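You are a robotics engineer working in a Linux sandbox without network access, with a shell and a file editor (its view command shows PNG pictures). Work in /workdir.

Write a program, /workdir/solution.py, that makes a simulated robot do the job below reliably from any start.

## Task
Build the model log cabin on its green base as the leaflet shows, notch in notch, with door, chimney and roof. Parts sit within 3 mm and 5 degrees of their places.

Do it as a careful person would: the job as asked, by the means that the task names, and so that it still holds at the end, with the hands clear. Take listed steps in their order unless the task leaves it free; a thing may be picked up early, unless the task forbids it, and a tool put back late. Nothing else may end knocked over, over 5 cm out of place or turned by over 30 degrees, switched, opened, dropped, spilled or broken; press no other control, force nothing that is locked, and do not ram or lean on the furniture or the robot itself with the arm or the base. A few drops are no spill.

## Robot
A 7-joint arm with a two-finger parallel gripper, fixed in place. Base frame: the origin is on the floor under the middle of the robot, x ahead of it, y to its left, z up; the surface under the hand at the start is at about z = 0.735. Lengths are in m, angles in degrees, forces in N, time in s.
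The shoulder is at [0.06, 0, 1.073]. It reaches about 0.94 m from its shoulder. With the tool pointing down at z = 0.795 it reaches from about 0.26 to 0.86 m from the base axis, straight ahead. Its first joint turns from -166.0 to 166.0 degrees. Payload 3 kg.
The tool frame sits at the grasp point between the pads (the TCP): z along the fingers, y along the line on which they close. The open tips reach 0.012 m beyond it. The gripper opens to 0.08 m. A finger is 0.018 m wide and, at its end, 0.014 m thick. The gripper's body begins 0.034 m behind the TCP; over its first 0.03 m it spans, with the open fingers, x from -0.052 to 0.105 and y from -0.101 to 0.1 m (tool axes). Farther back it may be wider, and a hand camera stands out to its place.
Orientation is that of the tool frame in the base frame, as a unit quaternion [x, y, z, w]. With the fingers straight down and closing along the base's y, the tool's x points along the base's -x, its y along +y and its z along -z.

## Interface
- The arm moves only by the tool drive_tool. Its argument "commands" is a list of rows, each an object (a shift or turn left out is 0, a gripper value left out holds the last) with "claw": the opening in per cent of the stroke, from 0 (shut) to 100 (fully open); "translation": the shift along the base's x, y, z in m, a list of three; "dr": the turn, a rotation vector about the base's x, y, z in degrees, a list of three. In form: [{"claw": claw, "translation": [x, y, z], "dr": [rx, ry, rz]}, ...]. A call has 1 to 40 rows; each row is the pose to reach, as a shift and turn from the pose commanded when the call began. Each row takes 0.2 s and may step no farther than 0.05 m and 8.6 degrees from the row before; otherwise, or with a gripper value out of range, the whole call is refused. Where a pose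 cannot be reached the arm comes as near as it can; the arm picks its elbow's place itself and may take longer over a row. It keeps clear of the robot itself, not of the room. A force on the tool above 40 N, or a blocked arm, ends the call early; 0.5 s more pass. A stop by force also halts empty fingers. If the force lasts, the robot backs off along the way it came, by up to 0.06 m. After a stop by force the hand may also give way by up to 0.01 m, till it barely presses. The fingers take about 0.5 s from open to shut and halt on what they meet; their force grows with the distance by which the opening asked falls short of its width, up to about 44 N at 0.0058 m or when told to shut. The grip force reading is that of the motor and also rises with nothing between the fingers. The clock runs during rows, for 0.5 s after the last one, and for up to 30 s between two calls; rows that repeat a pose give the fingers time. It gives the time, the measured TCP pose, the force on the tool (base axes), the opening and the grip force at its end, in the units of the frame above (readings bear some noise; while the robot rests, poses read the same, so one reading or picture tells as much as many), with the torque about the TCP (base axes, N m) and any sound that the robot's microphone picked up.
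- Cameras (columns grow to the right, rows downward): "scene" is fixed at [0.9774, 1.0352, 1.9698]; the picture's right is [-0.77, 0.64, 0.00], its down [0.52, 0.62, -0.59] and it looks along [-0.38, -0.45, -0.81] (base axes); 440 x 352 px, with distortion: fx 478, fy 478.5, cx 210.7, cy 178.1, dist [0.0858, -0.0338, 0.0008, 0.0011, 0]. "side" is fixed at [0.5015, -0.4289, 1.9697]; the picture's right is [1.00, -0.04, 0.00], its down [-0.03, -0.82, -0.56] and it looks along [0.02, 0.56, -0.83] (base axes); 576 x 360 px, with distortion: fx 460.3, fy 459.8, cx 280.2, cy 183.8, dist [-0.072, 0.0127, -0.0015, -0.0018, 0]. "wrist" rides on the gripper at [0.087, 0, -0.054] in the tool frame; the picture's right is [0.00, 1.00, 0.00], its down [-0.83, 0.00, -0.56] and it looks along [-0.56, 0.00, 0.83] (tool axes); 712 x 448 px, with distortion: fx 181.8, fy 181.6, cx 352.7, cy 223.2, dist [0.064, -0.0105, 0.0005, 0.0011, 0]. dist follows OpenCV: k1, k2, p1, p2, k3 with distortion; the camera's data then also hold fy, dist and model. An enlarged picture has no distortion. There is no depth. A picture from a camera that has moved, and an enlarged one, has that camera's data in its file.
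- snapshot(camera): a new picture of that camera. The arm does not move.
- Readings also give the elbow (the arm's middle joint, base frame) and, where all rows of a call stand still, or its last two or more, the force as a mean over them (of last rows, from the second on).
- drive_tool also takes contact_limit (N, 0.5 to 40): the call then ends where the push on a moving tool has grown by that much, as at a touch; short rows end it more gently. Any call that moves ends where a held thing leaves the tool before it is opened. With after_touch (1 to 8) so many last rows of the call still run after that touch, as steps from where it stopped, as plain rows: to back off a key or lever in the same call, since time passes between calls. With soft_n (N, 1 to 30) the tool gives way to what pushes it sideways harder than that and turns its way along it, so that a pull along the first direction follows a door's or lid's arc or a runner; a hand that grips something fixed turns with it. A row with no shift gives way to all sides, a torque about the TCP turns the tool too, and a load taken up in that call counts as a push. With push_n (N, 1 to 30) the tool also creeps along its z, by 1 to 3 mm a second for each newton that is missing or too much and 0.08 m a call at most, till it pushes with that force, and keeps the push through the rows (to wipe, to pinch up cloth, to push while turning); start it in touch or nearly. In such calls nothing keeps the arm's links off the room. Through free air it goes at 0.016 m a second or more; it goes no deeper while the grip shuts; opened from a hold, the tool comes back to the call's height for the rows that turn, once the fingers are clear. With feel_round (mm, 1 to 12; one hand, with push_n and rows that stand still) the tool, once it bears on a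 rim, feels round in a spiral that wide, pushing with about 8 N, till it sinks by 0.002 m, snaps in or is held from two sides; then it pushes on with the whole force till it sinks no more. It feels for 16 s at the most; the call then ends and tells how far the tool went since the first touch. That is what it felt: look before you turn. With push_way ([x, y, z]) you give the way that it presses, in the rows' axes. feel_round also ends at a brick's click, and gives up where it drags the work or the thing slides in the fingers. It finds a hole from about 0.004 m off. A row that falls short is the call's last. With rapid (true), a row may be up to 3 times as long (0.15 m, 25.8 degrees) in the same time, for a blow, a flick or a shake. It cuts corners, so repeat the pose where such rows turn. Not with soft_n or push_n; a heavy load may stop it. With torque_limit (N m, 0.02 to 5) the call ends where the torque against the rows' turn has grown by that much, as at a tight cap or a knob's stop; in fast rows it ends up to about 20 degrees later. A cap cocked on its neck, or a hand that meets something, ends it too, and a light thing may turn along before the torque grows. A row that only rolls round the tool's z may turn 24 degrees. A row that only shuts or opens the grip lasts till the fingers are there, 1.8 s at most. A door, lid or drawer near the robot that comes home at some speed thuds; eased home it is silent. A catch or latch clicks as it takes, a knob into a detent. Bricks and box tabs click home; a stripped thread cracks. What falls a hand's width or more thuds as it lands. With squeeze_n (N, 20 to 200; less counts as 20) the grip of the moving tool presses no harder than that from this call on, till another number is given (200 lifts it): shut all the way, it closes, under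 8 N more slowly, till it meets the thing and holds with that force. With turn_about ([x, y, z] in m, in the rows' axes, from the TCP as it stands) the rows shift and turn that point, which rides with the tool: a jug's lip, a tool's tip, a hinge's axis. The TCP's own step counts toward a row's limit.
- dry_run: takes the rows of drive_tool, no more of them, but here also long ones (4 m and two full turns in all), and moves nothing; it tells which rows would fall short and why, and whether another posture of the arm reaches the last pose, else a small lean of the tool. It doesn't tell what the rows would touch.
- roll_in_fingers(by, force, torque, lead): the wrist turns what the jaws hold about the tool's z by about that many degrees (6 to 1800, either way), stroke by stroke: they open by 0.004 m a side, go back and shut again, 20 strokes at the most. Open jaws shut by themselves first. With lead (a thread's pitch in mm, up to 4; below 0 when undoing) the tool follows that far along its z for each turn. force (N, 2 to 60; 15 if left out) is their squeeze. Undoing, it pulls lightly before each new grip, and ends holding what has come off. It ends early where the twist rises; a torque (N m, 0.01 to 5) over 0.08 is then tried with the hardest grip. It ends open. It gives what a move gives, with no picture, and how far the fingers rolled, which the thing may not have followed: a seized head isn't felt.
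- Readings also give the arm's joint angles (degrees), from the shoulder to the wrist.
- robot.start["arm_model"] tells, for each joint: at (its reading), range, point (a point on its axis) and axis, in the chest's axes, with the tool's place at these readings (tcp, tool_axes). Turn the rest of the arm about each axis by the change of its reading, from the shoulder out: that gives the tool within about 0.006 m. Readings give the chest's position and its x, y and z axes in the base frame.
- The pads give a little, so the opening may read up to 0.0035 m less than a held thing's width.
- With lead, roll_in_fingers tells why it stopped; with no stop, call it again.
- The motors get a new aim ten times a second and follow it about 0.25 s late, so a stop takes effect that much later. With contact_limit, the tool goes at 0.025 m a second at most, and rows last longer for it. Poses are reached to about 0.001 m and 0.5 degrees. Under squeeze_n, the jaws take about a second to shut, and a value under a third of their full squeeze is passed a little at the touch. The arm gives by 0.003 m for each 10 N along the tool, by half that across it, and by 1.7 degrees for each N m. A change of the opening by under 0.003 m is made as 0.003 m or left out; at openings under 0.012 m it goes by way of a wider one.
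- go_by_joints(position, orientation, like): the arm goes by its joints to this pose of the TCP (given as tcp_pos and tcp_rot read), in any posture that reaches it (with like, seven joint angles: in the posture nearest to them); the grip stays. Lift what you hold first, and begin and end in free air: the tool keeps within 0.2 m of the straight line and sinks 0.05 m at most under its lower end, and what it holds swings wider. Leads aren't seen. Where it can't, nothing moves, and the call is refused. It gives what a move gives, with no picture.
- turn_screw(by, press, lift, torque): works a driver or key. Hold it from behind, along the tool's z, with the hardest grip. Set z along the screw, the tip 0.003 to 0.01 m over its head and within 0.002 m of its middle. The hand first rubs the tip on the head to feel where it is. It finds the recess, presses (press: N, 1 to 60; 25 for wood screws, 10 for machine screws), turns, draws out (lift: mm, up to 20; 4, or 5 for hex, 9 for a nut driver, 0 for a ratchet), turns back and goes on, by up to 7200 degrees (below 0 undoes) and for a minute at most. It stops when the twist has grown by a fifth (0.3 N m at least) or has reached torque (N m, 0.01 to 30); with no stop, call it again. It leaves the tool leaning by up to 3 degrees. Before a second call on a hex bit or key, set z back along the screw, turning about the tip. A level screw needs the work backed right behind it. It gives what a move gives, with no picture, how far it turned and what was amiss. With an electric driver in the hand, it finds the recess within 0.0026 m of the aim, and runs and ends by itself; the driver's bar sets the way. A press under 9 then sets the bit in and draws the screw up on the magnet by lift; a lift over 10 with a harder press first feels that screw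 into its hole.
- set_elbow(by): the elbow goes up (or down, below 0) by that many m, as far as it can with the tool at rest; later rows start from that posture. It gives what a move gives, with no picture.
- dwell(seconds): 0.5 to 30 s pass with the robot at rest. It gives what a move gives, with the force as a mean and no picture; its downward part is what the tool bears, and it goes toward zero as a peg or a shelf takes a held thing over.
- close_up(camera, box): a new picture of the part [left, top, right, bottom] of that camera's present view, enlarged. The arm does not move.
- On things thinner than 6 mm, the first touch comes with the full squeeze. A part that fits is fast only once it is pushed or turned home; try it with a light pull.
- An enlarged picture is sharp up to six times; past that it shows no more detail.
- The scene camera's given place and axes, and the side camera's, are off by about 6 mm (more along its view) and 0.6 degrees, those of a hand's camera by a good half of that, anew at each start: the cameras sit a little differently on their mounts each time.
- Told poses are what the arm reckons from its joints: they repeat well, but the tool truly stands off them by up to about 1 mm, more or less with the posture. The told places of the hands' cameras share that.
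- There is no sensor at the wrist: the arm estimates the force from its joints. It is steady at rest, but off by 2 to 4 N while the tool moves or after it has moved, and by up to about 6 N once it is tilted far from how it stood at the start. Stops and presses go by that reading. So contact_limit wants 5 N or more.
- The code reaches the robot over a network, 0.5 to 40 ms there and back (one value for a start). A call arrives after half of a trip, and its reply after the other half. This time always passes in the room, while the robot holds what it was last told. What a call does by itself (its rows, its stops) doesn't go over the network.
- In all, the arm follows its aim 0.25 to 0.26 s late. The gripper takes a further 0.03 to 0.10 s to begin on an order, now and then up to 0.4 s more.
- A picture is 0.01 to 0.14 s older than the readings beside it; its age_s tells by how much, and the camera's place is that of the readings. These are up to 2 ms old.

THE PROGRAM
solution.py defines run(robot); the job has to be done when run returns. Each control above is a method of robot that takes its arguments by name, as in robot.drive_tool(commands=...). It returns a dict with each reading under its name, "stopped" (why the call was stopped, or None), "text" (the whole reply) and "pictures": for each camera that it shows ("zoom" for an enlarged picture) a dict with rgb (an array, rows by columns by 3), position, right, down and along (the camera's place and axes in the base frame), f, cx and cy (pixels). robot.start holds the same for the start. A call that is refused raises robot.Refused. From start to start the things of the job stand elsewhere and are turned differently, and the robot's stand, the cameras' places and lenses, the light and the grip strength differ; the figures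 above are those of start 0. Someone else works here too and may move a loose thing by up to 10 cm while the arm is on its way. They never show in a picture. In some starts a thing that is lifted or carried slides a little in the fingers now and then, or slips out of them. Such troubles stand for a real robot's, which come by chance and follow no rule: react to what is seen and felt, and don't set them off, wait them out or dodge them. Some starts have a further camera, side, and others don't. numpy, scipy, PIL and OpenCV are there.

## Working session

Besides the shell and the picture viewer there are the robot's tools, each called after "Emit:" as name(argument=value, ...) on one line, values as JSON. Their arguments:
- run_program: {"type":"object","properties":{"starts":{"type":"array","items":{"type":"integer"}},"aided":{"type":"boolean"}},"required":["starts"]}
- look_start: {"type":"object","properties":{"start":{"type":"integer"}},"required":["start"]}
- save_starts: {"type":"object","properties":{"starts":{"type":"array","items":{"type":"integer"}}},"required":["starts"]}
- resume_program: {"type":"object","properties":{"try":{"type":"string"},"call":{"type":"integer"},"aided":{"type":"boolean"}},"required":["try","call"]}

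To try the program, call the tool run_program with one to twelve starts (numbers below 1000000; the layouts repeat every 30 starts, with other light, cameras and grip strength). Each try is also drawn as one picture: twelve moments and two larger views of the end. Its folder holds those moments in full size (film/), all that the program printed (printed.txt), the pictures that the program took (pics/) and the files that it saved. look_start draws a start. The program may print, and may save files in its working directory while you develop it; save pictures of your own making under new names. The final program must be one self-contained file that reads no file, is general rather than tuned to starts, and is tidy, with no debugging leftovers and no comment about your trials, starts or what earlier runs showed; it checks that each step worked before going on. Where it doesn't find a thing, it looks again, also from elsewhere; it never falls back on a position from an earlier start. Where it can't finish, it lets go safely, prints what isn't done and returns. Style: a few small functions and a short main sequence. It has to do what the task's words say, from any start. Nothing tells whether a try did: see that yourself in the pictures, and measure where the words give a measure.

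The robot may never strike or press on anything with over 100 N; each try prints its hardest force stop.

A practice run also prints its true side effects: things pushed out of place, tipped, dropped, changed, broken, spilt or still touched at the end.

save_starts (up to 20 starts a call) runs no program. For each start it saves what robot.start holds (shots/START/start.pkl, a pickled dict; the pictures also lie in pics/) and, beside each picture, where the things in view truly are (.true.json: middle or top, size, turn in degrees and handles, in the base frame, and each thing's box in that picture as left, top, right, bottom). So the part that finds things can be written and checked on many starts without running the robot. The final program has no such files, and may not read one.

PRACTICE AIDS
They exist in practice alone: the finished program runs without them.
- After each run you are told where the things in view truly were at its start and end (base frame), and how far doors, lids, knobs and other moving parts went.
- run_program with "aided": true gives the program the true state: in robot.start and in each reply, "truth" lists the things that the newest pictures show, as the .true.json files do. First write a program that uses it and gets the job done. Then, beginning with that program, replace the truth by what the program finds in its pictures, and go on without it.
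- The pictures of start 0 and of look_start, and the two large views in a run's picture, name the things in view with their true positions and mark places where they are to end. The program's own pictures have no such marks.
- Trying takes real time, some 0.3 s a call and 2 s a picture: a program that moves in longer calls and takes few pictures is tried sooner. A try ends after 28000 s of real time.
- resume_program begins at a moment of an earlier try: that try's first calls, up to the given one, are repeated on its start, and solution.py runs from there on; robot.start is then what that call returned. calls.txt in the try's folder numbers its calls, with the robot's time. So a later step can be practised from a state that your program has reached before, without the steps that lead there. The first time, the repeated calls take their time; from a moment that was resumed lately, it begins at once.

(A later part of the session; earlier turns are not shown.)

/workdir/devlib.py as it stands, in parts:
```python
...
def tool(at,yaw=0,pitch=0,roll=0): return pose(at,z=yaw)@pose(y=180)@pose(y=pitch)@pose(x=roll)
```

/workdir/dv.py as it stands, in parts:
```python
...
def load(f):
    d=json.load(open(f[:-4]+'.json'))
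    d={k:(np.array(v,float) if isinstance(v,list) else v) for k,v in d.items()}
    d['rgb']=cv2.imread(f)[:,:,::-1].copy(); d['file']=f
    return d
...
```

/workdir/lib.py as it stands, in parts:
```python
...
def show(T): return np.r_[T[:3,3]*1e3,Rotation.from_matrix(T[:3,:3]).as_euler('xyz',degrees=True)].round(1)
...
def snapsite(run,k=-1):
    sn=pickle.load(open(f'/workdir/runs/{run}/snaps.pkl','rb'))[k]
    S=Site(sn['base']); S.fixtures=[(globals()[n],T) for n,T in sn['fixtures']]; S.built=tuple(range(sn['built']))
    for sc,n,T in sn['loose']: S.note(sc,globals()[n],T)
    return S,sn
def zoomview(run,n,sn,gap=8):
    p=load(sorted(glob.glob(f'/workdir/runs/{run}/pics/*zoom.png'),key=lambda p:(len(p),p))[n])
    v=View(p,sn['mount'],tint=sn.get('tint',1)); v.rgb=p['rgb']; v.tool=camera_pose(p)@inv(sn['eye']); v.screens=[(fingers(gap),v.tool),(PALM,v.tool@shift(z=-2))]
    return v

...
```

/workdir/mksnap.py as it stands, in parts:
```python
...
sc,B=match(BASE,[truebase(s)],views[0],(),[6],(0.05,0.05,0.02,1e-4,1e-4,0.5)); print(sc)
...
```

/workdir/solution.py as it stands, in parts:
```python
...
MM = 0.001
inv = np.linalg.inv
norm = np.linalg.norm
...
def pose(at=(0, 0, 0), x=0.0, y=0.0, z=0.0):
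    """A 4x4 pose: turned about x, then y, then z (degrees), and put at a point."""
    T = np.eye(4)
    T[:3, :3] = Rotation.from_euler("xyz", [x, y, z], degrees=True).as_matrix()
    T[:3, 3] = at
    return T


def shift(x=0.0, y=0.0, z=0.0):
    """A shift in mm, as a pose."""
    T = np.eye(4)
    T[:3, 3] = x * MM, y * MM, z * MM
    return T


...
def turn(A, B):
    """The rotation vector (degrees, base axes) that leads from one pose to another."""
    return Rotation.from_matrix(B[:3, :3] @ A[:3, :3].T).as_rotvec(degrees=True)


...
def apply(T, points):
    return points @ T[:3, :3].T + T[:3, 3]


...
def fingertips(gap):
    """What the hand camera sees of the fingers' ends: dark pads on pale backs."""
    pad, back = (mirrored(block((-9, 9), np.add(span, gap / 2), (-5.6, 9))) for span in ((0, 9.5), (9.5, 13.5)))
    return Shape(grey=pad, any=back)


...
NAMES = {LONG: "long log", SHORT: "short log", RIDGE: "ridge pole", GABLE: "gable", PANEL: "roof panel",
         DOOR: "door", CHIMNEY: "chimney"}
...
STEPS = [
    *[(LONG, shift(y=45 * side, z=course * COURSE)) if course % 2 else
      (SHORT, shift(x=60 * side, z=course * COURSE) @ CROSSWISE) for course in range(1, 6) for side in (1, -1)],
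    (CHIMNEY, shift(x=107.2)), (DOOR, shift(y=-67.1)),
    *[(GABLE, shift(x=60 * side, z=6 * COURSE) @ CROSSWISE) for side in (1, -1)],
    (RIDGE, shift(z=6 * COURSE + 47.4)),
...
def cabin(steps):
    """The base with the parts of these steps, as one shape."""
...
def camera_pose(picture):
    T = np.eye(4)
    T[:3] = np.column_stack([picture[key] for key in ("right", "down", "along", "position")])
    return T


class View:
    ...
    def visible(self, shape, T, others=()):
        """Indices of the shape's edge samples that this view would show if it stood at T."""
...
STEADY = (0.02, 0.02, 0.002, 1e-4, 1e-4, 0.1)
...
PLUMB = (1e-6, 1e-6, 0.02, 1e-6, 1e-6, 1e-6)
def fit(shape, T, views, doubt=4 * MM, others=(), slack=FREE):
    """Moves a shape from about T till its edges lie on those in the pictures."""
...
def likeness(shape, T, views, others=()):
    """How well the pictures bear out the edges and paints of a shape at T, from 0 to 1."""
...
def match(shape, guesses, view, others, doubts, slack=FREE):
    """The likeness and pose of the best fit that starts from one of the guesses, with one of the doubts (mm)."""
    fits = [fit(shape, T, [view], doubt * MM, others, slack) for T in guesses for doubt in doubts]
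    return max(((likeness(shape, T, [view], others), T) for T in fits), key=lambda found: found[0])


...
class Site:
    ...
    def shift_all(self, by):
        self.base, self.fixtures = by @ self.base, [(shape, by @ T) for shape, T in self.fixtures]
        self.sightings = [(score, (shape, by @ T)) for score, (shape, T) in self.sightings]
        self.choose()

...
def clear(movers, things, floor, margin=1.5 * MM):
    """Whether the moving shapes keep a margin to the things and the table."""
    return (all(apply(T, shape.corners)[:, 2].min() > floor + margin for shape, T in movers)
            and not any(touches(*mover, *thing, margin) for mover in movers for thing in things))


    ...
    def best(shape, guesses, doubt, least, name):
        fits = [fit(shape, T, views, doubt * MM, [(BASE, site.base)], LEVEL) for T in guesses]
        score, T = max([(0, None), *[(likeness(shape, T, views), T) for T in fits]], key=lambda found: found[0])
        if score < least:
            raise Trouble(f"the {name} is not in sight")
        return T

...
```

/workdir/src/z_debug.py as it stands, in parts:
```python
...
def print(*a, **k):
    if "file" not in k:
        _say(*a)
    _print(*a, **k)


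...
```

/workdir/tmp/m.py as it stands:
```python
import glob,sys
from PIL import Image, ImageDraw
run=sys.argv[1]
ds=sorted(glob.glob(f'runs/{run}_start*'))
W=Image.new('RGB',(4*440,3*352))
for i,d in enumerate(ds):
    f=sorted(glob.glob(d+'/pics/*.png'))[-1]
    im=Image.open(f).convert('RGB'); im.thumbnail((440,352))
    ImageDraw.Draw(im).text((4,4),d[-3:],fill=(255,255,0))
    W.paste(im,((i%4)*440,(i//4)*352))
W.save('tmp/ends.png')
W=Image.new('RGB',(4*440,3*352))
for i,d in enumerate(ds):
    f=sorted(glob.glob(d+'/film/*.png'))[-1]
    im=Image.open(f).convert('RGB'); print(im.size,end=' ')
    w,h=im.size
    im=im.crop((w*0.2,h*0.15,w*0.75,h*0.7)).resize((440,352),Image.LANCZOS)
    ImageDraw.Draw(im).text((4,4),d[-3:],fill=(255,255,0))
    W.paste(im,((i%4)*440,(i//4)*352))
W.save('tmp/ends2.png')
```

Emit:
run_program(starts=[282,289,290,291,292,293,294,295,296,297,298,299])

```text
start 282: the program ran to its end; ended at 787 s after 484 calls; force stops 0; side effects: none; picture: runs/078_start282/film.png
truly, at the start (base frame, m): model cabin base middle [0.54, 0.489, 0.759], turned -45.0 degrees; long toy log middle [0.232, 0.489, 0.747], turned -48.0 degrees; long toy log middle [0.285, 0.575, 0.756], turned -45.0 degrees; short toy log middle [0.589, 0.2, 0.756], turned -45.0 degrees; short toy log middle [0.624, 0.236, 0.756], turned -45.0 degrees; long toy log middle [0.32, 0.61, 0.756], turned -45.0 degrees; long toy log middle [0.356, 0.646, 0.756], turned -45.0 degrees; short toy log middle [0.66, 0.271, 0.756], turned -45.0 degrees; short toy log middle [0.671, 0.329, 0.756], turned -44.0 degrees; long toy log middle [0.391, 0.681, 0.756], turned -45.0 degrees; long toy log middle [0.426, 0.716, 0.756], turned -45.0 degrees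; toy gable middle [0.73, 0.342, 0.775], turned -45.0 degrees; toy roof panel middle [0.17, 0.786, 0.752], turned -63.0 degrees; toy gable middle [0.766, 0.377, 0.775], turned -45.0 degrees; toy roof panel middle [0.775, 0.12, 0.752], turned 117.0 degrees; toy ridge pole middle [0.381, 0.316, 0.743], turned 121.0 degrees
truly, at the end (base frame, m): model cabin base middle [0.54, 0.489, 0.759], turned -45.0 degrees; long toy log middle [0.499, 0.467, 0.774], turned -45.0 degrees; long toy log middle [0.499, 0.467, 0.799], turned -45.0 degrees; short toy log middle [0.488, 0.541, 0.811], turned -135.0 degrees; short toy log middle [0.489, 0.541, 0.786], turned -135.0 degrees; long toy log middle [0.563, 0.53, 0.774], turned -45.0 degrees; long toy log middle [0.563, 0.531, 0.799], turned -45.0 degrees; short toy log middle [0.573, 0.457, 0.811], turned -135.0 degrees; short toy log middle [0.573, 0.457, 0.786], turned -135.0 degrees; long toy log middle [0.563, 0.531, 0.823], turned -45.0 degrees; long toy log middle [0.499, 0.468, 0.823], turned -45.0 degrees; toy gable middle [0.573, 0.456, 0.855], turned -135.0 degrees; toy roof panel middle [0.497, 0.466, 0.872], turned -45.0 degrees; toy gable middle [0.488, 0.541, 0.855], turned -135.0 degrees; toy roof panel middle [0.565, 0.532, 0.872], turned 135.0 degrees; toy ridge pole middle [0.531, 0.499, 0.883], turned 135.0 degrees
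Trying again: no roof panel can be gripped
Trying again: the fingers missed the roof panel

start 289: the program ran to its end; ended at 743 s after 481 calls; force stops 0; side effects: none; picture: runs/078_start289/film.png
truly, at the start (base frame, m): model cabin base middle [0.47, 0.348, 0.759], turned -45.0 degrees; long toy log middle [0.05, 0.455, 0.747], turned 132.0 degrees; long toy log middle [0.214, 0.433, 0.756], turned -45.0 degrees; short toy log middle [0.518, 0.059, 0.756], turned -45.0 degrees; short toy log middle [0.554, 0.094, 0.756], turned -45.0 degrees; long toy log middle [0.25, 0.469, 0.756], turned -45.0 degrees; long toy log middle [0.285, 0.504, 0.756], turned -45.0 degrees; short toy log middle [0.589, 0.129, 0.756], turned -45.0 degrees; short toy log middle [0.624, 0.165, 0.756], turned -45.0 degrees; long toy log middle [0.324, 0.559, 0.756], turned 139.0 degrees; long toy log middle [0.408, 0.659, 0.751], turned 55.0 degrees; toy gable middle [0.66, 0.2, 0.775], turned -45.0 degrees; toy roof panel middle [0.079, 0.611, 0.752], turned -50.0 degrees; toy gable middle [0.695, 0.235, 0.775], turned -45.0 degrees; toy roof panel middle [0.677, -0.075, 0.752], turned -63.0 degrees; toy ridge pole middle [0.287, 0.257, 0.752], turned -15.0 degrees
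truly, at the end (base frame, m): model cabin base middle [0.47, 0.348, 0.759], turned -45.0 degrees; long toy log middle [0.492, 0.389, 0.823], turned 135.0 degrees; long toy log middle [0.428, 0.325, 0.774], turned -45.0 degrees; short toy log middle [0.418, 0.399, 0.811], turned -135.0 degrees; short toy log middle [0.418, 0.4, 0.786], turned -135.0 degrees; long toy log middle [0.493, 0.389, 0.799], turned -45.0 degrees; long toy log middle [0.429, 0.325, 0.799], turned -45.0 degrees; short toy log middle [0.503, 0.315, 0.811], turned -135.0 degrees; short toy log middle [0.503, 0.315, 0.786], turned -135.0 degrees; long toy log middle [0.428, 0.325, 0.823], turned 135.0 degrees; long toy log middle [0.492, 0.389, 0.774], turned 135.0 degrees; toy gable middle [0.503, 0.314, 0.855], turned -135.0 degrees; toy roof panel middle [0.494, 0.39, 0.872], turned -45.0 degrees; toy gable middle [0.418, 0.399, 0.855], turned -135.0 degrees; toy roof panel middle [0.427, 0.324, 0.872], turned 135.0 degrees; toy ridge pole middle [0.46, 0.356, 0.883], turned -45.0 degrees
Trying again: the long log is not where it was
Trying again: the roof panel slipped out of the fingers
Trying again: the roof panel slipped out of the fingers

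start 290: the program ran to its end; ended at 739 s after 480 calls; force stops 0; side effects: none; picture: runs/078_start290/film.png
truly, at the start (base frame, m): model cabin base middle [0.541, 0.418, 0.759], turned -45.0 degrees; long toy log middle [0.176, 0.466, 0.747], turned 127.0 degrees; long toy log middle [0.285, 0.504, 0.756], turned -45.0 degrees; short toy log middle [0.589, 0.13, 0.756], turned -45.0 degrees; short toy log middle [0.624, 0.165, 0.756], turned -45.0 degrees; long toy log middle [0.32, 0.54, 0.756], turned -45.0 degrees; long toy log middle [0.356, 0.575, 0.756], turned -45.0 degrees; short toy log middle [0.66, 0.2, 0.756], turned -45.0 degrees; short toy log middle [0.695, 0.236, 0.756], turned -45.0 degrees; long toy log middle [0.391, 0.61, 0.756], turned -45.0 degrees; long toy log middle [0.426, 0.646, 0.756], turned -45.0 degrees; toy gable middle [0.73, 0.271, 0.775], turned -45.0 degrees; toy roof panel middle [0.104, 0.655, 0.752], turned 139.0 degrees; toy gable middle [0.766, 0.306, 0.775], turned -45.0 degrees; toy roof panel middle [0.761, 0.02, 0.752], turned -16.0 degrees; toy ridge pole middle [0.39, 0.332, 0.752], turned -49.0 degrees
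truly, at the end (base frame, m): model cabin base middle [0.541, 0.418, 0.759], turned -45.0 degrees; long toy log middle [0.499, 0.396, 0.799], turned 135.0 degrees; long toy log middle [0.563, 0.46, 0.774], turned -45.0 degrees; short toy log middle [0.489, 0.47, 0.811], turned -135.0 degrees; short toy log middle [0.488, 0.47, 0.786], turned -135.0 degrees; long toy log middle [0.499, 0.396, 0.774], turned -45.0 degrees; long toy log middle [0.563, 0.461, 0.799], turned -45.0 degrees; short toy log middle [0.573, 0.386, 0.811], turned -135.0 degrees; short toy log middle [0.573, 0.386, 0.786], turned -135.0 degrees; long toy log middle [0.563, 0.46, 0.823], turned -45.0 degrees; long toy log middle [0.499, 0.395, 0.823], turned -45.0 degrees; toy gable middle [0.573, 0.385, 0.855], turned -135.0 degrees; toy roof panel middle [0.497, 0.394, 0.872], turned 135.0 degrees; toy gable middle [0.488, 0.47, 0.855], turned -135.0 degrees; toy roof panel middle [0.564, 0.461, 0.872], turned 135.0 degrees; toy ridge pole middle [0.531, 0.427, 0.883], turned -45.0 degrees
Trying again: the short log does not hold still in the fingers
Trying again: the short log does not hold still in the fingers

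start 291: the program ran to its end; ended at 729 s after 476 calls; force stops 0; side effects: none; picture: runs/078_start291/film.png
truly, at the start (base frame, m): model cabin base middle [0.541, 0.348, 0.759], turned -45.0 degrees; long toy log middle [0.275, 0.281, 0.747], turned 134.0 degrees; long toy log middle [0.285, 0.434, 0.756], turned -45.0 degrees; short toy log middle [0.589, 0.059, 0.756], turned -45.0 degrees; short toy log middle [0.624, 0.094, 0.756], turned -45.0 degrees; long toy log middle [0.32, 0.469, 0.756], turned -45.0 degrees; long toy log middle [0.356, 0.504, 0.756], turned -45.0 degrees; short toy log middle [0.66, 0.13, 0.756], turned -45.0 degrees; short toy log middle [0.695, 0.165, 0.756], turned -45.0 degrees; long toy log middle [0.391, 0.54, 0.756], turned -45.0 degrees; long toy log middle [0.392, 0.674, 0.747], turned -44.0 degrees; toy gable middle [0.73, 0.2, 0.775], turned -45.0 degrees; toy roof panel middle [0.187, 0.613, 0.752], turned 139.0 degrees; toy gable middle [0.766, 0.236, 0.775], turned -45.0 degrees; toy roof panel middle [0.735, -0.066, 0.753], turned -99.0 degrees; toy ridge pole middle [0.426, 0.236, 0.752], turned -45.0 degrees
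truly, at the end (base frame, m): model cabin base middle [0.541, 0.348, 0.759], turned -45.0 degrees; long toy log middle [0.563, 0.388, 0.823], turned 135.0 degrees; long toy log middle [0.499, 0.325, 0.774], turned -45.0 degrees; short toy log middle [0.574, 0.315, 0.811], turned -134.0 degrees; short toy log middle [0.489, 0.4, 0.811], turned -135.0 degrees; long toy log middle [0.563, 0.388, 0.774], turned -45.0 degrees; long toy log middle [0.562, 0.39, 0.799], turned -45.0 degrees; short toy log middle [0.488, 0.399, 0.786], turned -135.0 degrees; short toy log middle [0.574, 0.315, 0.786], turned -135.0 degrees; long toy log middle [0.499, 0.326, 0.799], turned -45.0 degrees; long toy log middle [0.499, 0.325, 0.823], turned -45.0 degrees; toy gable middle [0.573, 0.314, 0.855], turned -135.0 degrees; toy roof panel middle [0.564, 0.39, 0.872], turned 135.0 degrees; toy gable middle [0.489, 0.399, 0.855], turned -135.0 degrees; toy roof panel middle [0.497, 0.323, 0.872], turned -45.0 degrees; toy ridge pole middle [0.531, 0.357, 0.883], turned -45.0 degrees
Trying again: the short log is not where it was
Trying again: the long log slipped out of the fingers

start 292: the program ran to its end; ended at 705 s after 453 calls; force stops 0; side effects: none; picture: runs/078_start292/film.png
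truly, at the start (base frame, m): model cabin base middle [0.434, 0.383, 0.759], turned -45.0 degrees; long toy log middle [0.12, 0.429, 0.756], turned -54.0 degrees; long toy log middle [0.179, 0.469, 0.756], turned -45.0 degrees; short toy log middle [0.483, 0.094, 0.756], turned -45.0 degrees; short toy log middle [0.518, 0.13, 0.756], turned -45.0 degrees; long toy log middle [0.214, 0.504, 0.756], turned -45.0 degrees; long toy log middle [0.25, 0.54, 0.756], turned -45.0 degrees; short toy log middle [0.554, 0.165, 0.756], turned -45.0 degrees; short toy log middle [0.589, 0.2, 0.756], turned -45.0 degrees; long toy log middle [0.285, 0.575, 0.756], turned -45.0 degrees; long toy log middle [0.336, 0.771, 0.747], turned -26.0 degrees; toy gable middle [0.624, 0.236, 0.775], turned -45.0 degrees; toy roof panel middle [0.074, 0.633, 0.752], turned -53.0 degrees; toy gable middle [0.66, 0.271, 0.775], turned -45.0 degrees; toy roof panel middle [0.67, 0.005, 0.756], turned 30.0 degrees; toy ridge pole middle [0.288, 0.294, 0.752], turned 121.0 degrees
truly, at the end (base frame, m): model cabin base middle [0.434, 0.383, 0.759], turned -45.0 degrees; long toy log middle [0.456, 0.424, 0.774], turned -45.0 degrees; long toy log middle [0.456, 0.425, 0.799], turned -45.0 degrees; short toy log middle [0.383, 0.435, 0.811], turned -135.0 degrees; short toy log middle [0.468, 0.35, 0.811], turned -135.0 degrees; long toy log middle [0.393, 0.361, 0.774], turned -45.0 degrees; long toy log middle [0.393, 0.361, 0.799], turned -45.0 degrees; short toy log middle [0.382, 0.435, 0.786], turned -135.0 degrees; short toy log middle [0.467, 0.35, 0.786], turned -135.0 degrees; long toy log middle [0.457, 0.424, 0.823], turned -45.0 degrees; long toy log middle [0.394, 0.362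, 0.823], turned -45.0 degrees; toy gable middle [0.468, 0.35, 0.855], turned -135.0 degrees; toy roof panel middle [0.459, 0.426, 0.872], turned -45.0 degrees; toy gable middle [0.383, 0.435, 0.855], turned -135.0 degrees; toy roof panel middle [0.392, 0.36, 0.872], turned 135.0 degrees; toy ridge pole middle [0.426, 0.393, 0.883], turned 135.0 degrees

start 293: the program ran to its end; ended at 682 s after 427 calls; force stops 0; side effects: none; picture: runs/078_start293/film.png
truly, at the start (base frame, m): model cabin base middle [0.47, 0.418, 0.759], turned -45.0 degrees; long toy log middle [0.179, 0.469, 0.756], turned -45.0 degrees; long toy log middle [0.214, 0.504, 0.756], turned -45.0 degrees; short toy log middle [0.518, 0.129, 0.756], turned -45.0 degrees; short toy log middle [0.554, 0.165, 0.756], turned -45.0 degrees; long toy log middle [0.25, 0.54, 0.756], turned -45.0 degrees; long toy log middle [0.285, 0.575, 0.756], turned -45.0 degrees; short toy log middle [0.589, 0.2, 0.756], turned -45.0 degrees; short toy log middle [0.624, 0.235, 0.756], turned -45.0 degrees; long toy log middle [0.32, 0.61, 0.756], turned -45.0 degrees; long toy log middle [0.371, 0.688, 0.747], turned 133.0 degrees; toy gable middle [0.66, 0.271, 0.775], turned -45.0 degrees; toy roof panel middle [0.083, 0.627, 0.756], turned 27.0 degrees; toy gable middle [0.695, 0.306, 0.775], turned -45.0 degrees; toy roof panel middle [0.745, 0.071, 0.752], turned -49.0 degrees; toy ridge pole middle [0.286, 0.289, 0.743], turned -37.0 degrees
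truly, at the end (base frame, m): model cabin base middle [0.47, 0.418, 0.759], turned -45.0 degrees; long toy log middle [0.491, 0.46, 0.799], turned -45.0 degrees; long toy log middle [0.428, 0.396, 0.774], turned -45.0 degrees; short toy log middle [0.418, 0.47, 0.811], turned -135.0 degrees; short toy log middle [0.503, 0.386, 0.811], turned -135.0 degrees; long toy log middle [0.492, 0.46, 0.774], turned -45.0 degrees; long toy log middle [0.429, 0.396, 0.799], turned -45.0 degrees; short toy log middle [0.418, 0.47, 0.786], turned -135.0 degrees; short toy log middle [0.503, 0.385, 0.786], turned -135.0 degrees; long toy log middle [0.492, 0.46, 0.823], turned -45.0 degrees; long toy log middle [0.428, 0.396, 0.823], turned 135.0 degrees; toy gable middle [0.503, 0.386, 0.855], turned -135.0 degrees; toy roof panel middle [0.428, 0.394, 0.872], turned -45.0 degrees; toy gable middle [0.418, 0.471, 0.855], turned -135.0 degrees; toy roof panel middle [0.494, 0.462, 0.872], turned -45.0 degrees; toy ridge pole middle [0.461, 0.429, 0.883], turned -45.0 degrees

start 294: the program ran to its end; ended at 731 s after 469 calls; force stops 0; side effects: none; picture: runs/078_start294/film.png
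truly, at the start (base frame, m): model cabin base middle [0.528, 0.013, 0.759], turned -90.0 degrees; long toy log middle [0.358, 0.255, 0.756], turned -90.0 degrees; long toy log middle [0.408, 0.255, 0.756], turned -90.0 degrees; short toy log middle [0.358, -0.225, 0.756], turned -90.0 degrees; short toy log middle [0.408, -0.225, 0.756], turned -90.0 degrees; long toy log middle [0.458, 0.255, 0.756], turned -90.0 degrees; long toy log middle [0.508, 0.255, 0.756], turned -90.0 degrees; short toy log middle [0.458, -0.225, 0.756], turned -90.0 degrees; short toy log middle [0.508, -0.225, 0.756], turned -90.0 degrees; long toy log middle [0.558, 0.255, 0.756], turned -90.0 degrees; long toy log middle [0.661, 0.418, 0.752], turned -123.0 degrees; toy gable middle [0.558, -0.225, 0.775], turned -90.0 degrees; toy roof panel middle [0.429, 0.439, 0.756], turned -41.0 degrees; toy gable middle [0.608, -0.225, 0.775], turned -90.0 degrees; toy roof panel middle [0.353, -0.4, 0.753], turned -135.0 degrees; toy ridge pole middle [0.342, 0.045, 0.752], turned -96.0 degrees
truly, at the end (base frame, m): model cabin base middle [0.528, 0.013, 0.759], turned -90.0 degrees; long toy log middle [0.574, 0.027, 0.823], turned -90.0 degrees; long toy log middle [0.484, 0.027, 0.823], turned 90.0 degrees; short toy log middle [0.529, 0.087, 0.811], turned -180.0 degrees; short toy log middle [0.529, -0.032, 0.811], turned 180.0 degrees; long toy log middle [0.483, 0.027, 0.774], turned -90.0 degrees; long toy log middle [0.574, 0.027, 0.799], turned -90.0 degrees; short toy log middle [0.529, 0.087, 0.786], turned -180.0 degrees; short toy log middle [0.528, -0.033, 0.786], turned -180.0 degrees; long toy log middle [0.483, 0.027, 0.799], turned -90.0 degrees; long toy log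 middle [0.573, 0.027, 0.774], turned -90.0 degrees; toy gable middle [0.528, -0.033, 0.855], turned 180.0 degrees; toy roof panel middle [0.576, 0.027, 0.872], turned -90.0 degrees; toy gable middle [0.529, 0.088, 0.855], turned -180.0 degrees; toy roof panel middle [0.481, 0.027, 0.872], turned -90.0 degrees; toy ridge pole middle [0.528, 0.028, 0.883], turned 90.0 degrees
Trying again: the long log is not where it was

start 295: the program ran to its end; ended at 756 s after 488 calls; force stops 0; side effects: none; picture: runs/078_start295/film.png
truly, at the start (base frame, m): model cabin base middle [0.364, 0.454, 0.759], turned -45.0 degrees; long toy log middle [0.171, 0.328, 0.747], turned -36.0 degrees; long toy log middle [0.108, 0.54, 0.756], turned -45.0 degrees; short toy log middle [0.459, 0.105, 0.756], turned 145.0 degrees; short toy log middle [0.448, 0.2, 0.756], turned -45.0 degrees; long toy log middle [0.143, 0.575, 0.756], turned -45.0 degrees; long toy log middle [0.179, 0.61, 0.756], turned -45.0 degrees; short toy log middle [0.483, 0.236, 0.756], turned -45.0 degrees; short toy log middle [0.518, 0.271, 0.756], turned -45.0 degrees; long toy log middle [0.214, 0.646, 0.756], turned -45.0 degrees; long toy log middle [0.276, 0.771, 0.752], turned -141.0 degrees; toy gable middle [0.554, 0.306, 0.775], turned -45.0 degrees; toy roof panel middle [-0.017, 0.731, 0.752], turned -161.0 degrees; toy gable middle [0.589, 0.342, 0.775], turned -45.0 degrees; toy roof panel middle [0.599, 0.094, 0.752], turned -29.0 degrees; toy ridge pole middle [0.25, 0.342, 0.752], turned -45.0 degrees
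truly, at the end (base frame, m): model cabin base middle [0.364, 0.454, 0.759], turned -45.0 degrees; long toy log middle [0.323, 0.432, 0.823], turned -45.0 degrees; long toy log middle [0.386, 0.495, 0.799], turned -45.0 degrees; short toy log middle [0.396, 0.421, 0.786], turned 45.0 degrees; short toy log middle [0.396, 0.421, 0.811], turned -135.0 degrees; long toy log middle [0.322, 0.432, 0.774], turned -45.0 degrees; long toy log middle [0.322, 0.432, 0.799], turned -45.0 degrees; short toy log middle [0.312, 0.506, 0.811], turned -135.0 degrees; short toy log middle [0.311, 0.506, 0.786], turned -135.0 degrees; long toy log middle [0.386, 0.495, 0.823], turned -45.0 degrees; long toy log middle [0.386, 0.496, 0.774], turned -45.0 degrees; toy gable middle [0.397, 0.421, 0.855], turned -135.0 degrees; toy roof panel middle [0.388, 0.497, 0.872], turned 135.0 degrees; toy gable middle [0.312, 0.506, 0.855], turned -135.0 degrees; toy roof panel middle [0.321, 0.43, 0.872], turned -45.0 degrees; toy ridge pole middle [0.355, 0.463, 0.883], turned -45.0 degrees
Trying again: the long log slipped out of the fingers
Trying again: the long log slipped out of the fingers
Trying again: the long log does not stay put

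start 296: the program ran to its end; ended at 809 s after 520 calls; force stops 0; side effects: none; picture: runs/078_start296/film.png
truly, at the start (base frame, m): model cabin base middle [0.505, 0.312, 0.759], turned -45.0 degrees; long toy log middle [0.226, 0.329, 0.756], turned 153.0 degrees; long toy log middle [0.25, 0.398, 0.756], turned -45.0 degrees; short toy log middle [0.554, 0.023, 0.756], turned -45.0 degrees; short toy log middle [0.589, 0.059, 0.756], turned -45.0 degrees; long toy log middle [0.285, 0.433, 0.756], turned -45.0 degrees; long toy log middle [0.32, 0.469, 0.756], turned -45.0 degrees; short toy log middle [0.668, 0.057, 0.756], turned -38.0 degrees; short toy log middle [0.66, 0.129, 0.756], turned -45.0 degrees; long toy log middle [0.356, 0.504, 0.756], turned -45.0 degrees; long toy log middle [0.355, 0.733, 0.747], turned -38.0 degrees; toy gable middle [0.794, 0.098, 0.775], turned -134.0 degrees; toy roof panel middle [0.118, 0.603, 0.752], turned -94.0 degrees; toy gable middle [0.73, 0.2, 0.775], turned -45.0 degrees; toy roof panel middle [0.71, -0.114, 0.752], turned 55.0 degrees; toy ridge pole middle [0.391, 0.2, 0.752], turned -45.0 degrees
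truly, at the end (base frame, m): model cabin base middle [0.505, 0.312, 0.759], turned -45.0 degrees; long toy log middle [0.464, 0.291, 0.774], turned 135.0 degrees; long toy log middle [0.463, 0.291, 0.799], turned -45.0 degrees; short toy log middle [0.453, 0.366, 0.811], turned -135.0 degrees; short toy log middle [0.537, 0.28, 0.811], turned -135.0 degrees; long toy log middle [0.528, 0.355, 0.823], turned -45.0 degrees; long toy log middle [0.528, 0.354, 0.799], turned -45.0 degrees; short toy log middle [0.538, 0.281, 0.786], turned 45.0 degrees; short toy log middle [0.453, 0.365, 0.786], turned -135.0 degrees; long toy log middle [0.464, 0.29, 0.823], turned -45.0 degrees; long toy log middle [0.527, 0.354, 0.774], turned -45.0 degrees; toy gable middle [0.538, 0.28, 0.855], turned -135.0 degrees; toy roof panel middle [0.53, 0.356, 0.872], turned -45.0 degrees; toy gable middle [0.453, 0.365, 0.855], turned -135.0 degrees; toy roof panel middle [0.463, 0.289, 0.872], turned 135.0 degrees; toy ridge pole middle [0.496, 0.323, 0.883], turned -45.0 degrees
Trying again: stopped in row 2: the force on the tool changed by as much as was asked; the commanded pose now lies on the row's line, as far along as the tool got
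Trying again: the chimney slipped out of the fingers

start 297: the program ran to its end; ended at 726 s after 471 calls; force stops 0; side effects: none; picture: runs/078_start297/film.png
truly, at the start (base frame, m): model cabin base middle [0.505, 0.383, 0.759], turned -45.0 degrees; long toy log middle [0.214, 0.433, 0.756], turned -45.0 degrees; long toy log middle [0.25, 0.469, 0.756], turned -45.0 degrees; short toy log middle [0.554, 0.094, 0.756], turned -45.0 degrees; short toy log middle [0.589, 0.13, 0.756], turned -45.0 degrees; long toy log middle [0.285, 0.504, 0.756], turned -45.0 degrees; long toy log middle [0.32, 0.54, 0.756], turned -45.0 degrees; short toy log middle [0.624, 0.165, 0.756], turned -45.0 degrees; short toy log middle [0.66, 0.2, 0.756], turned -45.0 degrees; long toy log middle [0.356, 0.575, 0.756], turned -45.0 degrees; long toy log middle [0.406, 0.647, 0.747], turned -45.0 degrees; toy gable middle [0.695, 0.236, 0.775], turned -45.0 degrees; toy roof panel middle [0.077, 0.666, 0.747], turned -139.0 degrees; toy gable middle [0.73, 0.271, 0.775], turned -45.0 degrees; toy roof panel middle [0.759, 0.031, 0.756], turned -156.0 degrees; toy ridge pole middle [0.376, 0.267, 0.752], turned -57.0 degrees
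truly, at the end (base frame, m): model cabin base middle [0.505, 0.383, 0.759], turned -45.0 degrees; long toy log middle [0.463, 0.361, 0.799], turned -45.0 degrees; long toy log middle [0.464, 0.36, 0.774], turned -45.0 degrees; short toy log middle [0.454, 0.436, 0.811], turned -135.0 degrees; short toy log middle [0.453, 0.435, 0.786], turned -135.0 degrees; long toy log middle [0.528, 0.425, 0.774], turned -45.0 degrees; long toy log middle [0.527, 0.425, 0.823], turned -45.0 degrees; short toy log middle [0.538, 0.351, 0.811], turned -135.0 degrees; short toy log middle [0.538, 0.35, 0.786], turned -135.0 degrees; long toy log middle [0.463, 0.361, 0.823], turned -45.0 degrees; long toy log middle [0.527, 0.424, 0.799], turned -45.0 degrees; toy gable middle [0.537, 0.351, 0.855], turned -135.0 degrees; toy roof panel middle [0.462, 0.359, 0.872], turned 135.0 degrees; toy gable middle [0.453, 0.436, 0.855], turned -135.0 degrees; toy roof panel middle [0.528, 0.427, 0.872], turned -45.0 degrees; toy ridge pole middle [0.494, 0.393, 0.883], turned -45.0 degrees
Trying again: the short log slipped out of the fingers

start 298: the program ran to its end; ended at 631 s after 423 calls; force stops 0; side effects: none; picture: runs/078_start298/film.png
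truly, at the start (base frame, m): model cabin base middle [0.435, 0.383, 0.759], turned -45.0 degrees; long toy log middle [0.144, 0.433, 0.756], turned -45.0 degrees; long toy log middle [0.179, 0.469, 0.756], turned -45.0 degrees; short toy log middle [0.483, 0.094, 0.756], turned -45.0 degrees; short toy log middle [0.518, 0.129, 0.756], turned -45.0 degrees; long toy log middle [0.214, 0.504, 0.756], turned -45.0 degrees; long toy log middle [0.25, 0.54, 0.756], turned -45.0 degrees; short toy log middle [0.554, 0.165, 0.756], turned -45.0 degrees; short toy log middle [0.589, 0.2, 0.756], turned -45.0 degrees; long toy log middle [0.285, 0.575, 0.756], turned -45.0 degrees; long toy log middle [0.296, 0.624, 0.756], turned -45.0 degrees; toy gable middle [0.624, 0.235, 0.775], turned -45.0 degrees; toy roof panel middle [0.028, 0.608, 0.752], turned -10.0 degrees; toy gable middle [0.66, 0.271, 0.775], turned -45.0 degrees; toy roof panel middle [0.698, 0.044, 0.753], turned 180.0 degrees; toy ridge pole middle [0.275, 0.201, 0.743], turned 134.0 degrees
truly, at the end (base frame, m): model cabin base middle [0.435, 0.383, 0.759], turned -45.0 degrees; long toy log middle [0.456, 0.425, 0.799], turned -45.0 degrees; long toy log middle [0.393, 0.361, 0.774], turned -46.0 degrees; short toy log middle [0.382, 0.436, 0.811], turned -135.0 degrees; short toy log middle [0.383, 0.435, 0.786], turned -135.0 degrees; long toy log middle [0.457, 0.425, 0.774], turned -46.0 degrees; long toy log middle [0.392, 0.361, 0.799], turned -45.0 degrees; short toy log middle [0.467, 0.35, 0.811], turned -135.0 degrees; short toy log middle [0.467, 0.351, 0.786], turned -135.0 degrees; long toy log middle [0.457, 0.425, 0.823], turned -45.0 degrees; long toy log middle [0.392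, 0.361, 0.823], turned -46.0 degrees; toy gable middle [0.467, 0.349, 0.855], turned -135.0 degrees; toy roof panel middle [0.391, 0.358, 0.872], turned -45.0 degrees; toy gable middle [0.382, 0.435, 0.855], turned -135.0 degrees; toy roof panel middle [0.457, 0.426, 0.872], turned -45.0 degrees; toy ridge pole middle [0.425, 0.392, 0.883], turned 135.0 degrees

start 299: the program ran to its end; ended at 668 s after 435 calls; force stops 0; side effects: none; picture: runs/078_start299/film.png
truly, at the start (base frame, m): model cabin base middle [0.528, -0.137, 0.759], turned -90.0 degrees; long toy log middle [0.294, 0.015, 0.747], turned 84.0 degrees; long toy log middle [0.408, 0.105, 0.756], turned -90.0 degrees; short toy log middle [0.358, -0.375, 0.756], turned -90.0 degrees; short toy log middle [0.408, -0.375, 0.756], turned -90.0 degrees; long toy log middle [0.458, 0.105, 0.756], turned -90.0 degrees; long toy log middle [0.508, 0.105, 0.756], turned -90.0 degrees; short toy log middle [0.458, -0.375, 0.756], turned -90.0 degrees; short toy log middle [0.508, -0.375, 0.756], turned -90.0 degrees; long toy log middle [0.558, 0.105, 0.756], turned -90.0 degrees; long toy log middle [0.663, 0.202, 0.747], turned -89.0 degrees; toy gable middle [0.558, -0.375, 0.775], turned -90.0 degrees; toy roof panel middle [0.462, 0.343, 0.748], turned 12.0 degrees; toy gable middle [0.601, -0.41, 0.775], turned 86.0 degrees; toy roof panel middle [0.375, -0.569, 0.753], turned 135.0 degrees; toy ridge pole middle [0.368, -0.135, 0.752], turned -90.0 degrees
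truly, at the end (base frame, m): model cabin base middle [0.528, -0.137, 0.759], turned -90.0 degrees; long toy log middle [0.483, -0.123, 0.823], turned 90.0 degrees; long toy log middle [0.482, -0.123, 0.774], turned -90.0 degrees; short toy log middle [0.528, -0.064, 0.811], turned 0.0 degrees; short toy log middle [0.528, -0.063, 0.786], turned 0.0 degrees; long toy log middle [0.573, -0.123, 0.774], turned -90.0 degrees; long toy log middle [0.573, -0.123, 0.799], turned -90.0 degrees; short toy log middle [0.528, -0.183, 0.811], turned 180.0 degrees; short toy log middle [0.528, -0.183, 0.786], turned -180.0 degrees; long toy log middle [0.483, -0.123, 0.799], turned -90.0 degrees; long toy log middle [0.572, -0.123, 0.823], turned -90.0 degrees; toy gable middle [0.528, -0.183, 0.855], turned -180.0 degrees; toy roof panel middle [0.575, -0.123, 0.872], turned 90.0 degrees; toy gable middle [0.528, -0.063, 0.855], turned 0.0 degrees; toy roof panel middle [0.48, -0.123, 0.872], turned -90.0 degrees; toy ridge pole middle [0.528, -0.123, 0.883], turned -90.0 degrees
```

```bash
cd /workdir; export OMP_NUM_THREADS=1 OPENBLAS_NUM_THREADS=1; cmp solution.py runs/078_start299/solution.py && echo "same as tried"; wc -l solution.py; grep -n -i -E "pickle|[^.f] open\(|imwrite|truth|start [0-9]|debug|trial" solution.py; grep -n -E "^(import|from) " solution.py; python tmp/m.py 078 >/dev/null; cat > t117.py <<'E'
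from lib import *
import subprocess
ims=[]
for s in (282,289,*range(290,300)):
    run=f'078_start{s}'; subprocess.run(['python','mksnap.py',run,'10'],capture_output=True)
    S,sn=snapsite(run); B=S.base
    fs=sorted(glob.glob(f'/workdir/runs/{run}/pics/*zoom.png'),key=lambda p:(len(p),p)); best={}
    for n in range(len(fs)-1,len(fs)-45,-1):
        p=load(fs[n]); t=inv(B)@camera_pose(p)@inv(sn['eye'])
        if norm(t[:2,3])>.16: continue
        v=zoomview(run,n,sn,32); Tb=None
        for k in (10,11):
            sh,seat=STEPS[k]
            if k in best and best[k][0]>.55 or len(v.visible(sh,B@seat,S.fixed))<70: continue
            if Tb is None: Tb=match(cabin(S.built),[B],v,[],[2],STEADY)[1]
            sc,T=match(sh,[Tb@seat],v,S.fixed,[1.5])
            if sc>best.get(k,(0,))[0]: best[k]=(round(float(sc),2),n-len(fs),show(inv(Tb@seat)@T).tolist())
        if len(best)==2 and min(b[0] for b in best.values())>.55: break
    print(s,'chimney',best.get(10),'door',best.get(11),flush=True)
E
timeout 330 python t117.py
```

```text
same as tried
1770 solution.py
7:import collections
8:import contextlib
9:import copy
10:import functools
11:import itertools
13:import cv2
14:import numpy as np
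15:from scipy.spatial import ConvexHull, cKDTree
16:from scipy.spatial.transform import Rotation
282 chimney (0.66, -5, [4.6, 6.1, -3.1, 1.9, -1.8, -0.1]) door (0.65, -5, [0.3, -3.5, 5.8, -1.2, -0.1, -0.2])
289 chimney (0.78, -1, [0.4, -0.3, 1.7, 0.1, 0.0, 0.0]) door (0.64, -9, [-1.6, -4.6, 7.4, -1.7, 1.5, 0.4])
290 chimney (0.57, -5, [1.0, -4.7, 6.2, -4.6, -0.8, 0.3]) door (0.61, -2, [-0.6, 2.9, 1.5, 0.5, -0.1, 2.0])
291 chimney (0.71, -5, [0.8, -1.0, -2.6, -0.3, -0.3, 1.1]) door (0.61, -9, [-4.9, -5.8, -5.6, -4.0, 3.1, -1.0])
292 chimney (0.76, -5, [-1.6, 1.5, 0.7, 0.1, 0.1, -0.4]) door (0.59, -2, [-1.7, 1.2, 3.1, 0.5, 0.0, 1.5])
293 chimney (0.69, -1, [-1.3, 1.7, -0.9, 0.3, 0.2, 0.8]) door (0.65, -16, [-0.5, -1.1, -0.2, -0.9, 1.2, -0.1])
294 chimney (0.81, -5, [0.3, -1.1, -1.0, -0.2, 0.2, 0.8]) door (0.57, -15, [-0.8, 0.0, 0.3, 0.7, 0.6, 0.4])
295 chimney (0.64, -1, [4.4, 4.3, -4.7, 1.2, -1.3, -0.4]) door (0.69, -9, [-4.3, -3.9, -2.2, -2.8, 3.0, -0.6])
296 chimney (0.77, -5, [-0.2, -0.9, 0.4, 0.1, -0.3, 0.4]) door (0.69, -9, [-2.2, -2.1, -3.1, -1.0, 1.2, -0.1])
297 chimney (0.71, -1, [-2.2, 2.3, -2.9, 0.1, 0.3, -0.6]) door (0.66, -9, [-19.5, -17.1, -7.5, -15.0, 14.1, -3.2])
298 chimney (0.73, -1, [-0.7, 1.3, 0.3, -0.0, 0.2, 0.2]) door (0.58, -10, [-1.8, -2.5, -2.4, -1.3, 1.0, -0.0])
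299 chimney (0.74, -1, [0.1, 2.0, 1.8, 0.6, 0.2, -0.2]) door (0.67, -9, [-21.8, -19.4, -9.5, -16.3, 14.5, -4.2])
```

View /workdir/tmp/ends2.png

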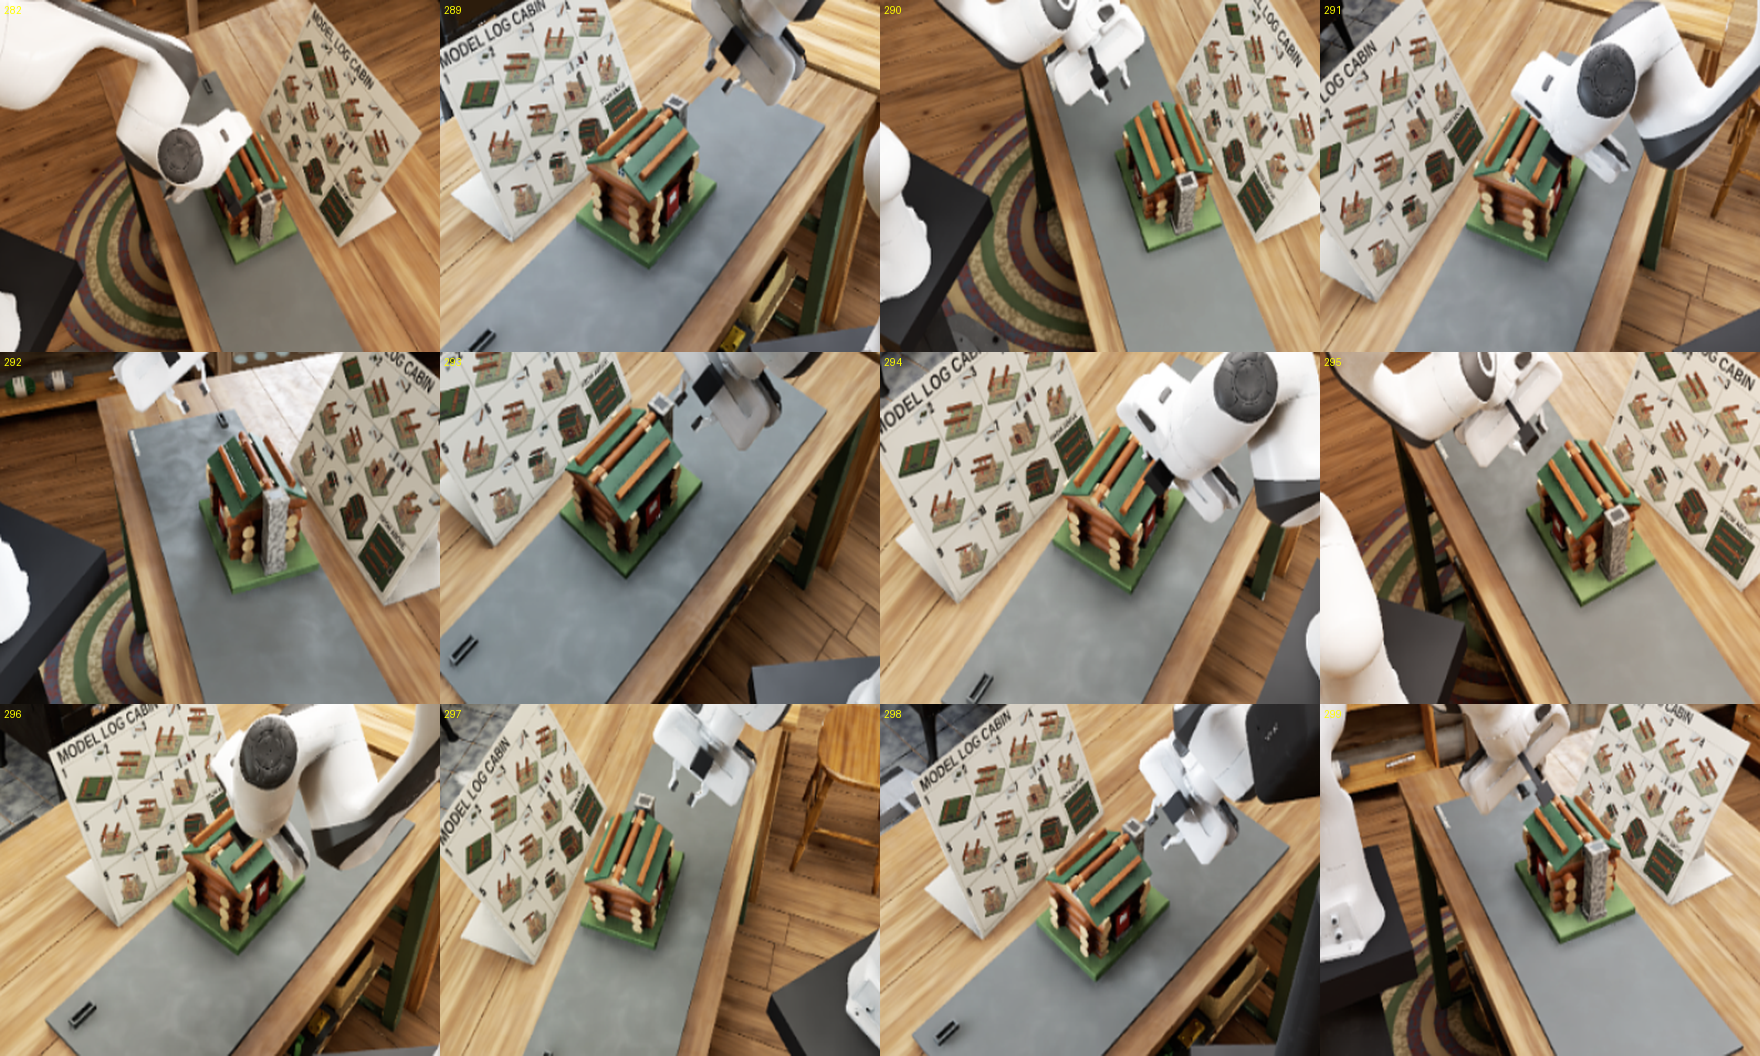

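```bash
cd /workdir; export OMP_NUM_THREADS=1 OPENBLAS_NUM_THREADS=1; cat > t118.py <<'E'
from lib import *
ims=[]
for s in (282,289,*range(290,300)):
    run=f'078_start{s}'; S,sn=snapsite(run); best=(0,0)
    for n in range(11,20):
        v=zoomview(run,n,sn,80); v.screens.clear()
        if v.f>250:
            sc,seen=match(fingertips(80),[v.tool@shift(z=z) for z in range(-9,10,3)],v,(),[2],PLUMB)
            if sc>best[0]: best=sc,(v.tool-seen)[2,3]
    rise=pose((0,0,best[1])); sn['mount']=inv(rise@sn['eye'])@sn['eye']@sn['mount']; S.shift_all(rise); B=S.base
    fs=sorted(glob.glob(f'/workdir/runs/{run}/pics/*zoom.png'),key=lambda p:(len(p),p))
    views=[zoomview(run,n,sn,30) for n in range(len(fs)-34,len(fs)) if norm((inv(B)@camera_pose(load(fs[n]))@inv(sn['eye']))[:2,3])<.16]
    S.base=B=fit(cabin(S.built),B,views,2*MM,(),STEADY); out=[]
    for k in (10,11):
        sh,seat=STEPS[k]; vs=[v for v in views if match(sh,[B@seat],v,S.fixed,[1.5],STEADY)[0]>.4]
        T=fit(sh,B@seat,vs,2*MM,S.fixed); d=inv(B@seat)@T
        out.append(f'{NAMES[sh]}: {len(vs)} views, likeness {likeness(sh,T,vs,S.fixed):.2f}, off {norm(apply(d,sh.middle)-sh.middle)/MM:.1f} mm {norm(turn(np.eye(4),d)):.1f} deg')
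    print(s,*out,sep=' | ',flush=True)
E
timeout 400 python t118.py; cmp solution.py tmp/final_078.py && echo final
```

```text
282 | chimney: 14 views, likeness 0.65, off 0.6 mm 0.4 deg | door: 14 views, likeness 0.66, off 0.8 mm 1.0 deg
289 | chimney: 13 views, likeness 0.70, off 0.8 mm 0.2 deg | door: 9 views, likeness 0.75, off 0.8 mm 0.7 deg
290 | chimney: 9 views, likeness 0.71, off 0.7 mm 0.3 deg | door: 8 views, likeness 0.58, off 0.8 mm 0.8 deg
291 | chimney: 13 views, likeness 0.68, off 1.3 mm 0.4 deg | door: 9 views, likeness 0.70, off 0.2 mm 0.7 deg
292 | chimney: 11 views, likeness 0.70, off 1.1 mm 0.2 deg | door: 8 views, likeness 0.67, off 0.5 mm 0.9 deg
293 | chimney: 12 views, likeness 0.70, off 0.9 mm 0.8 deg | door: 6 views, likeness 0.71, off 0.8 mm 0.7 deg
294 | chimney: 11 views, likeness 0.68, off 0.6 mm 0.3 deg | door: 7 views, likeness 0.63, off 1.1 mm 0.9 deg
295 | chimney: 12 views, likeness 0.70, off 1.0 mm 0.2 deg | door: 8 views, likeness 0.66, off 1.1 mm 0.7 deg
296 | chimney: 12 views, likeness 0.64, off 0.9 mm 0.6 deg | door: 9 views, likeness 0.74, off 0.8 mm 0.3 deg
297 | chimney: 12 views, likeness 0.68, off 0.8 mm 0.3 deg | door: 7 views, likeness 0.68, off 0.6 mm 0.9 deg
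298 | chimney: 12 views, likeness 0.75, off 0.6 mm 0.2 deg | door: 7 views, likeness 0.74, off 0.7 mm 0.9 deg
299 | chimney: 11 views, likeness 0.73, off 1.0 mm 0.2 deg | door: 7 views, likeness 0.68, off 1.0 mm 0.9 deg
final
```

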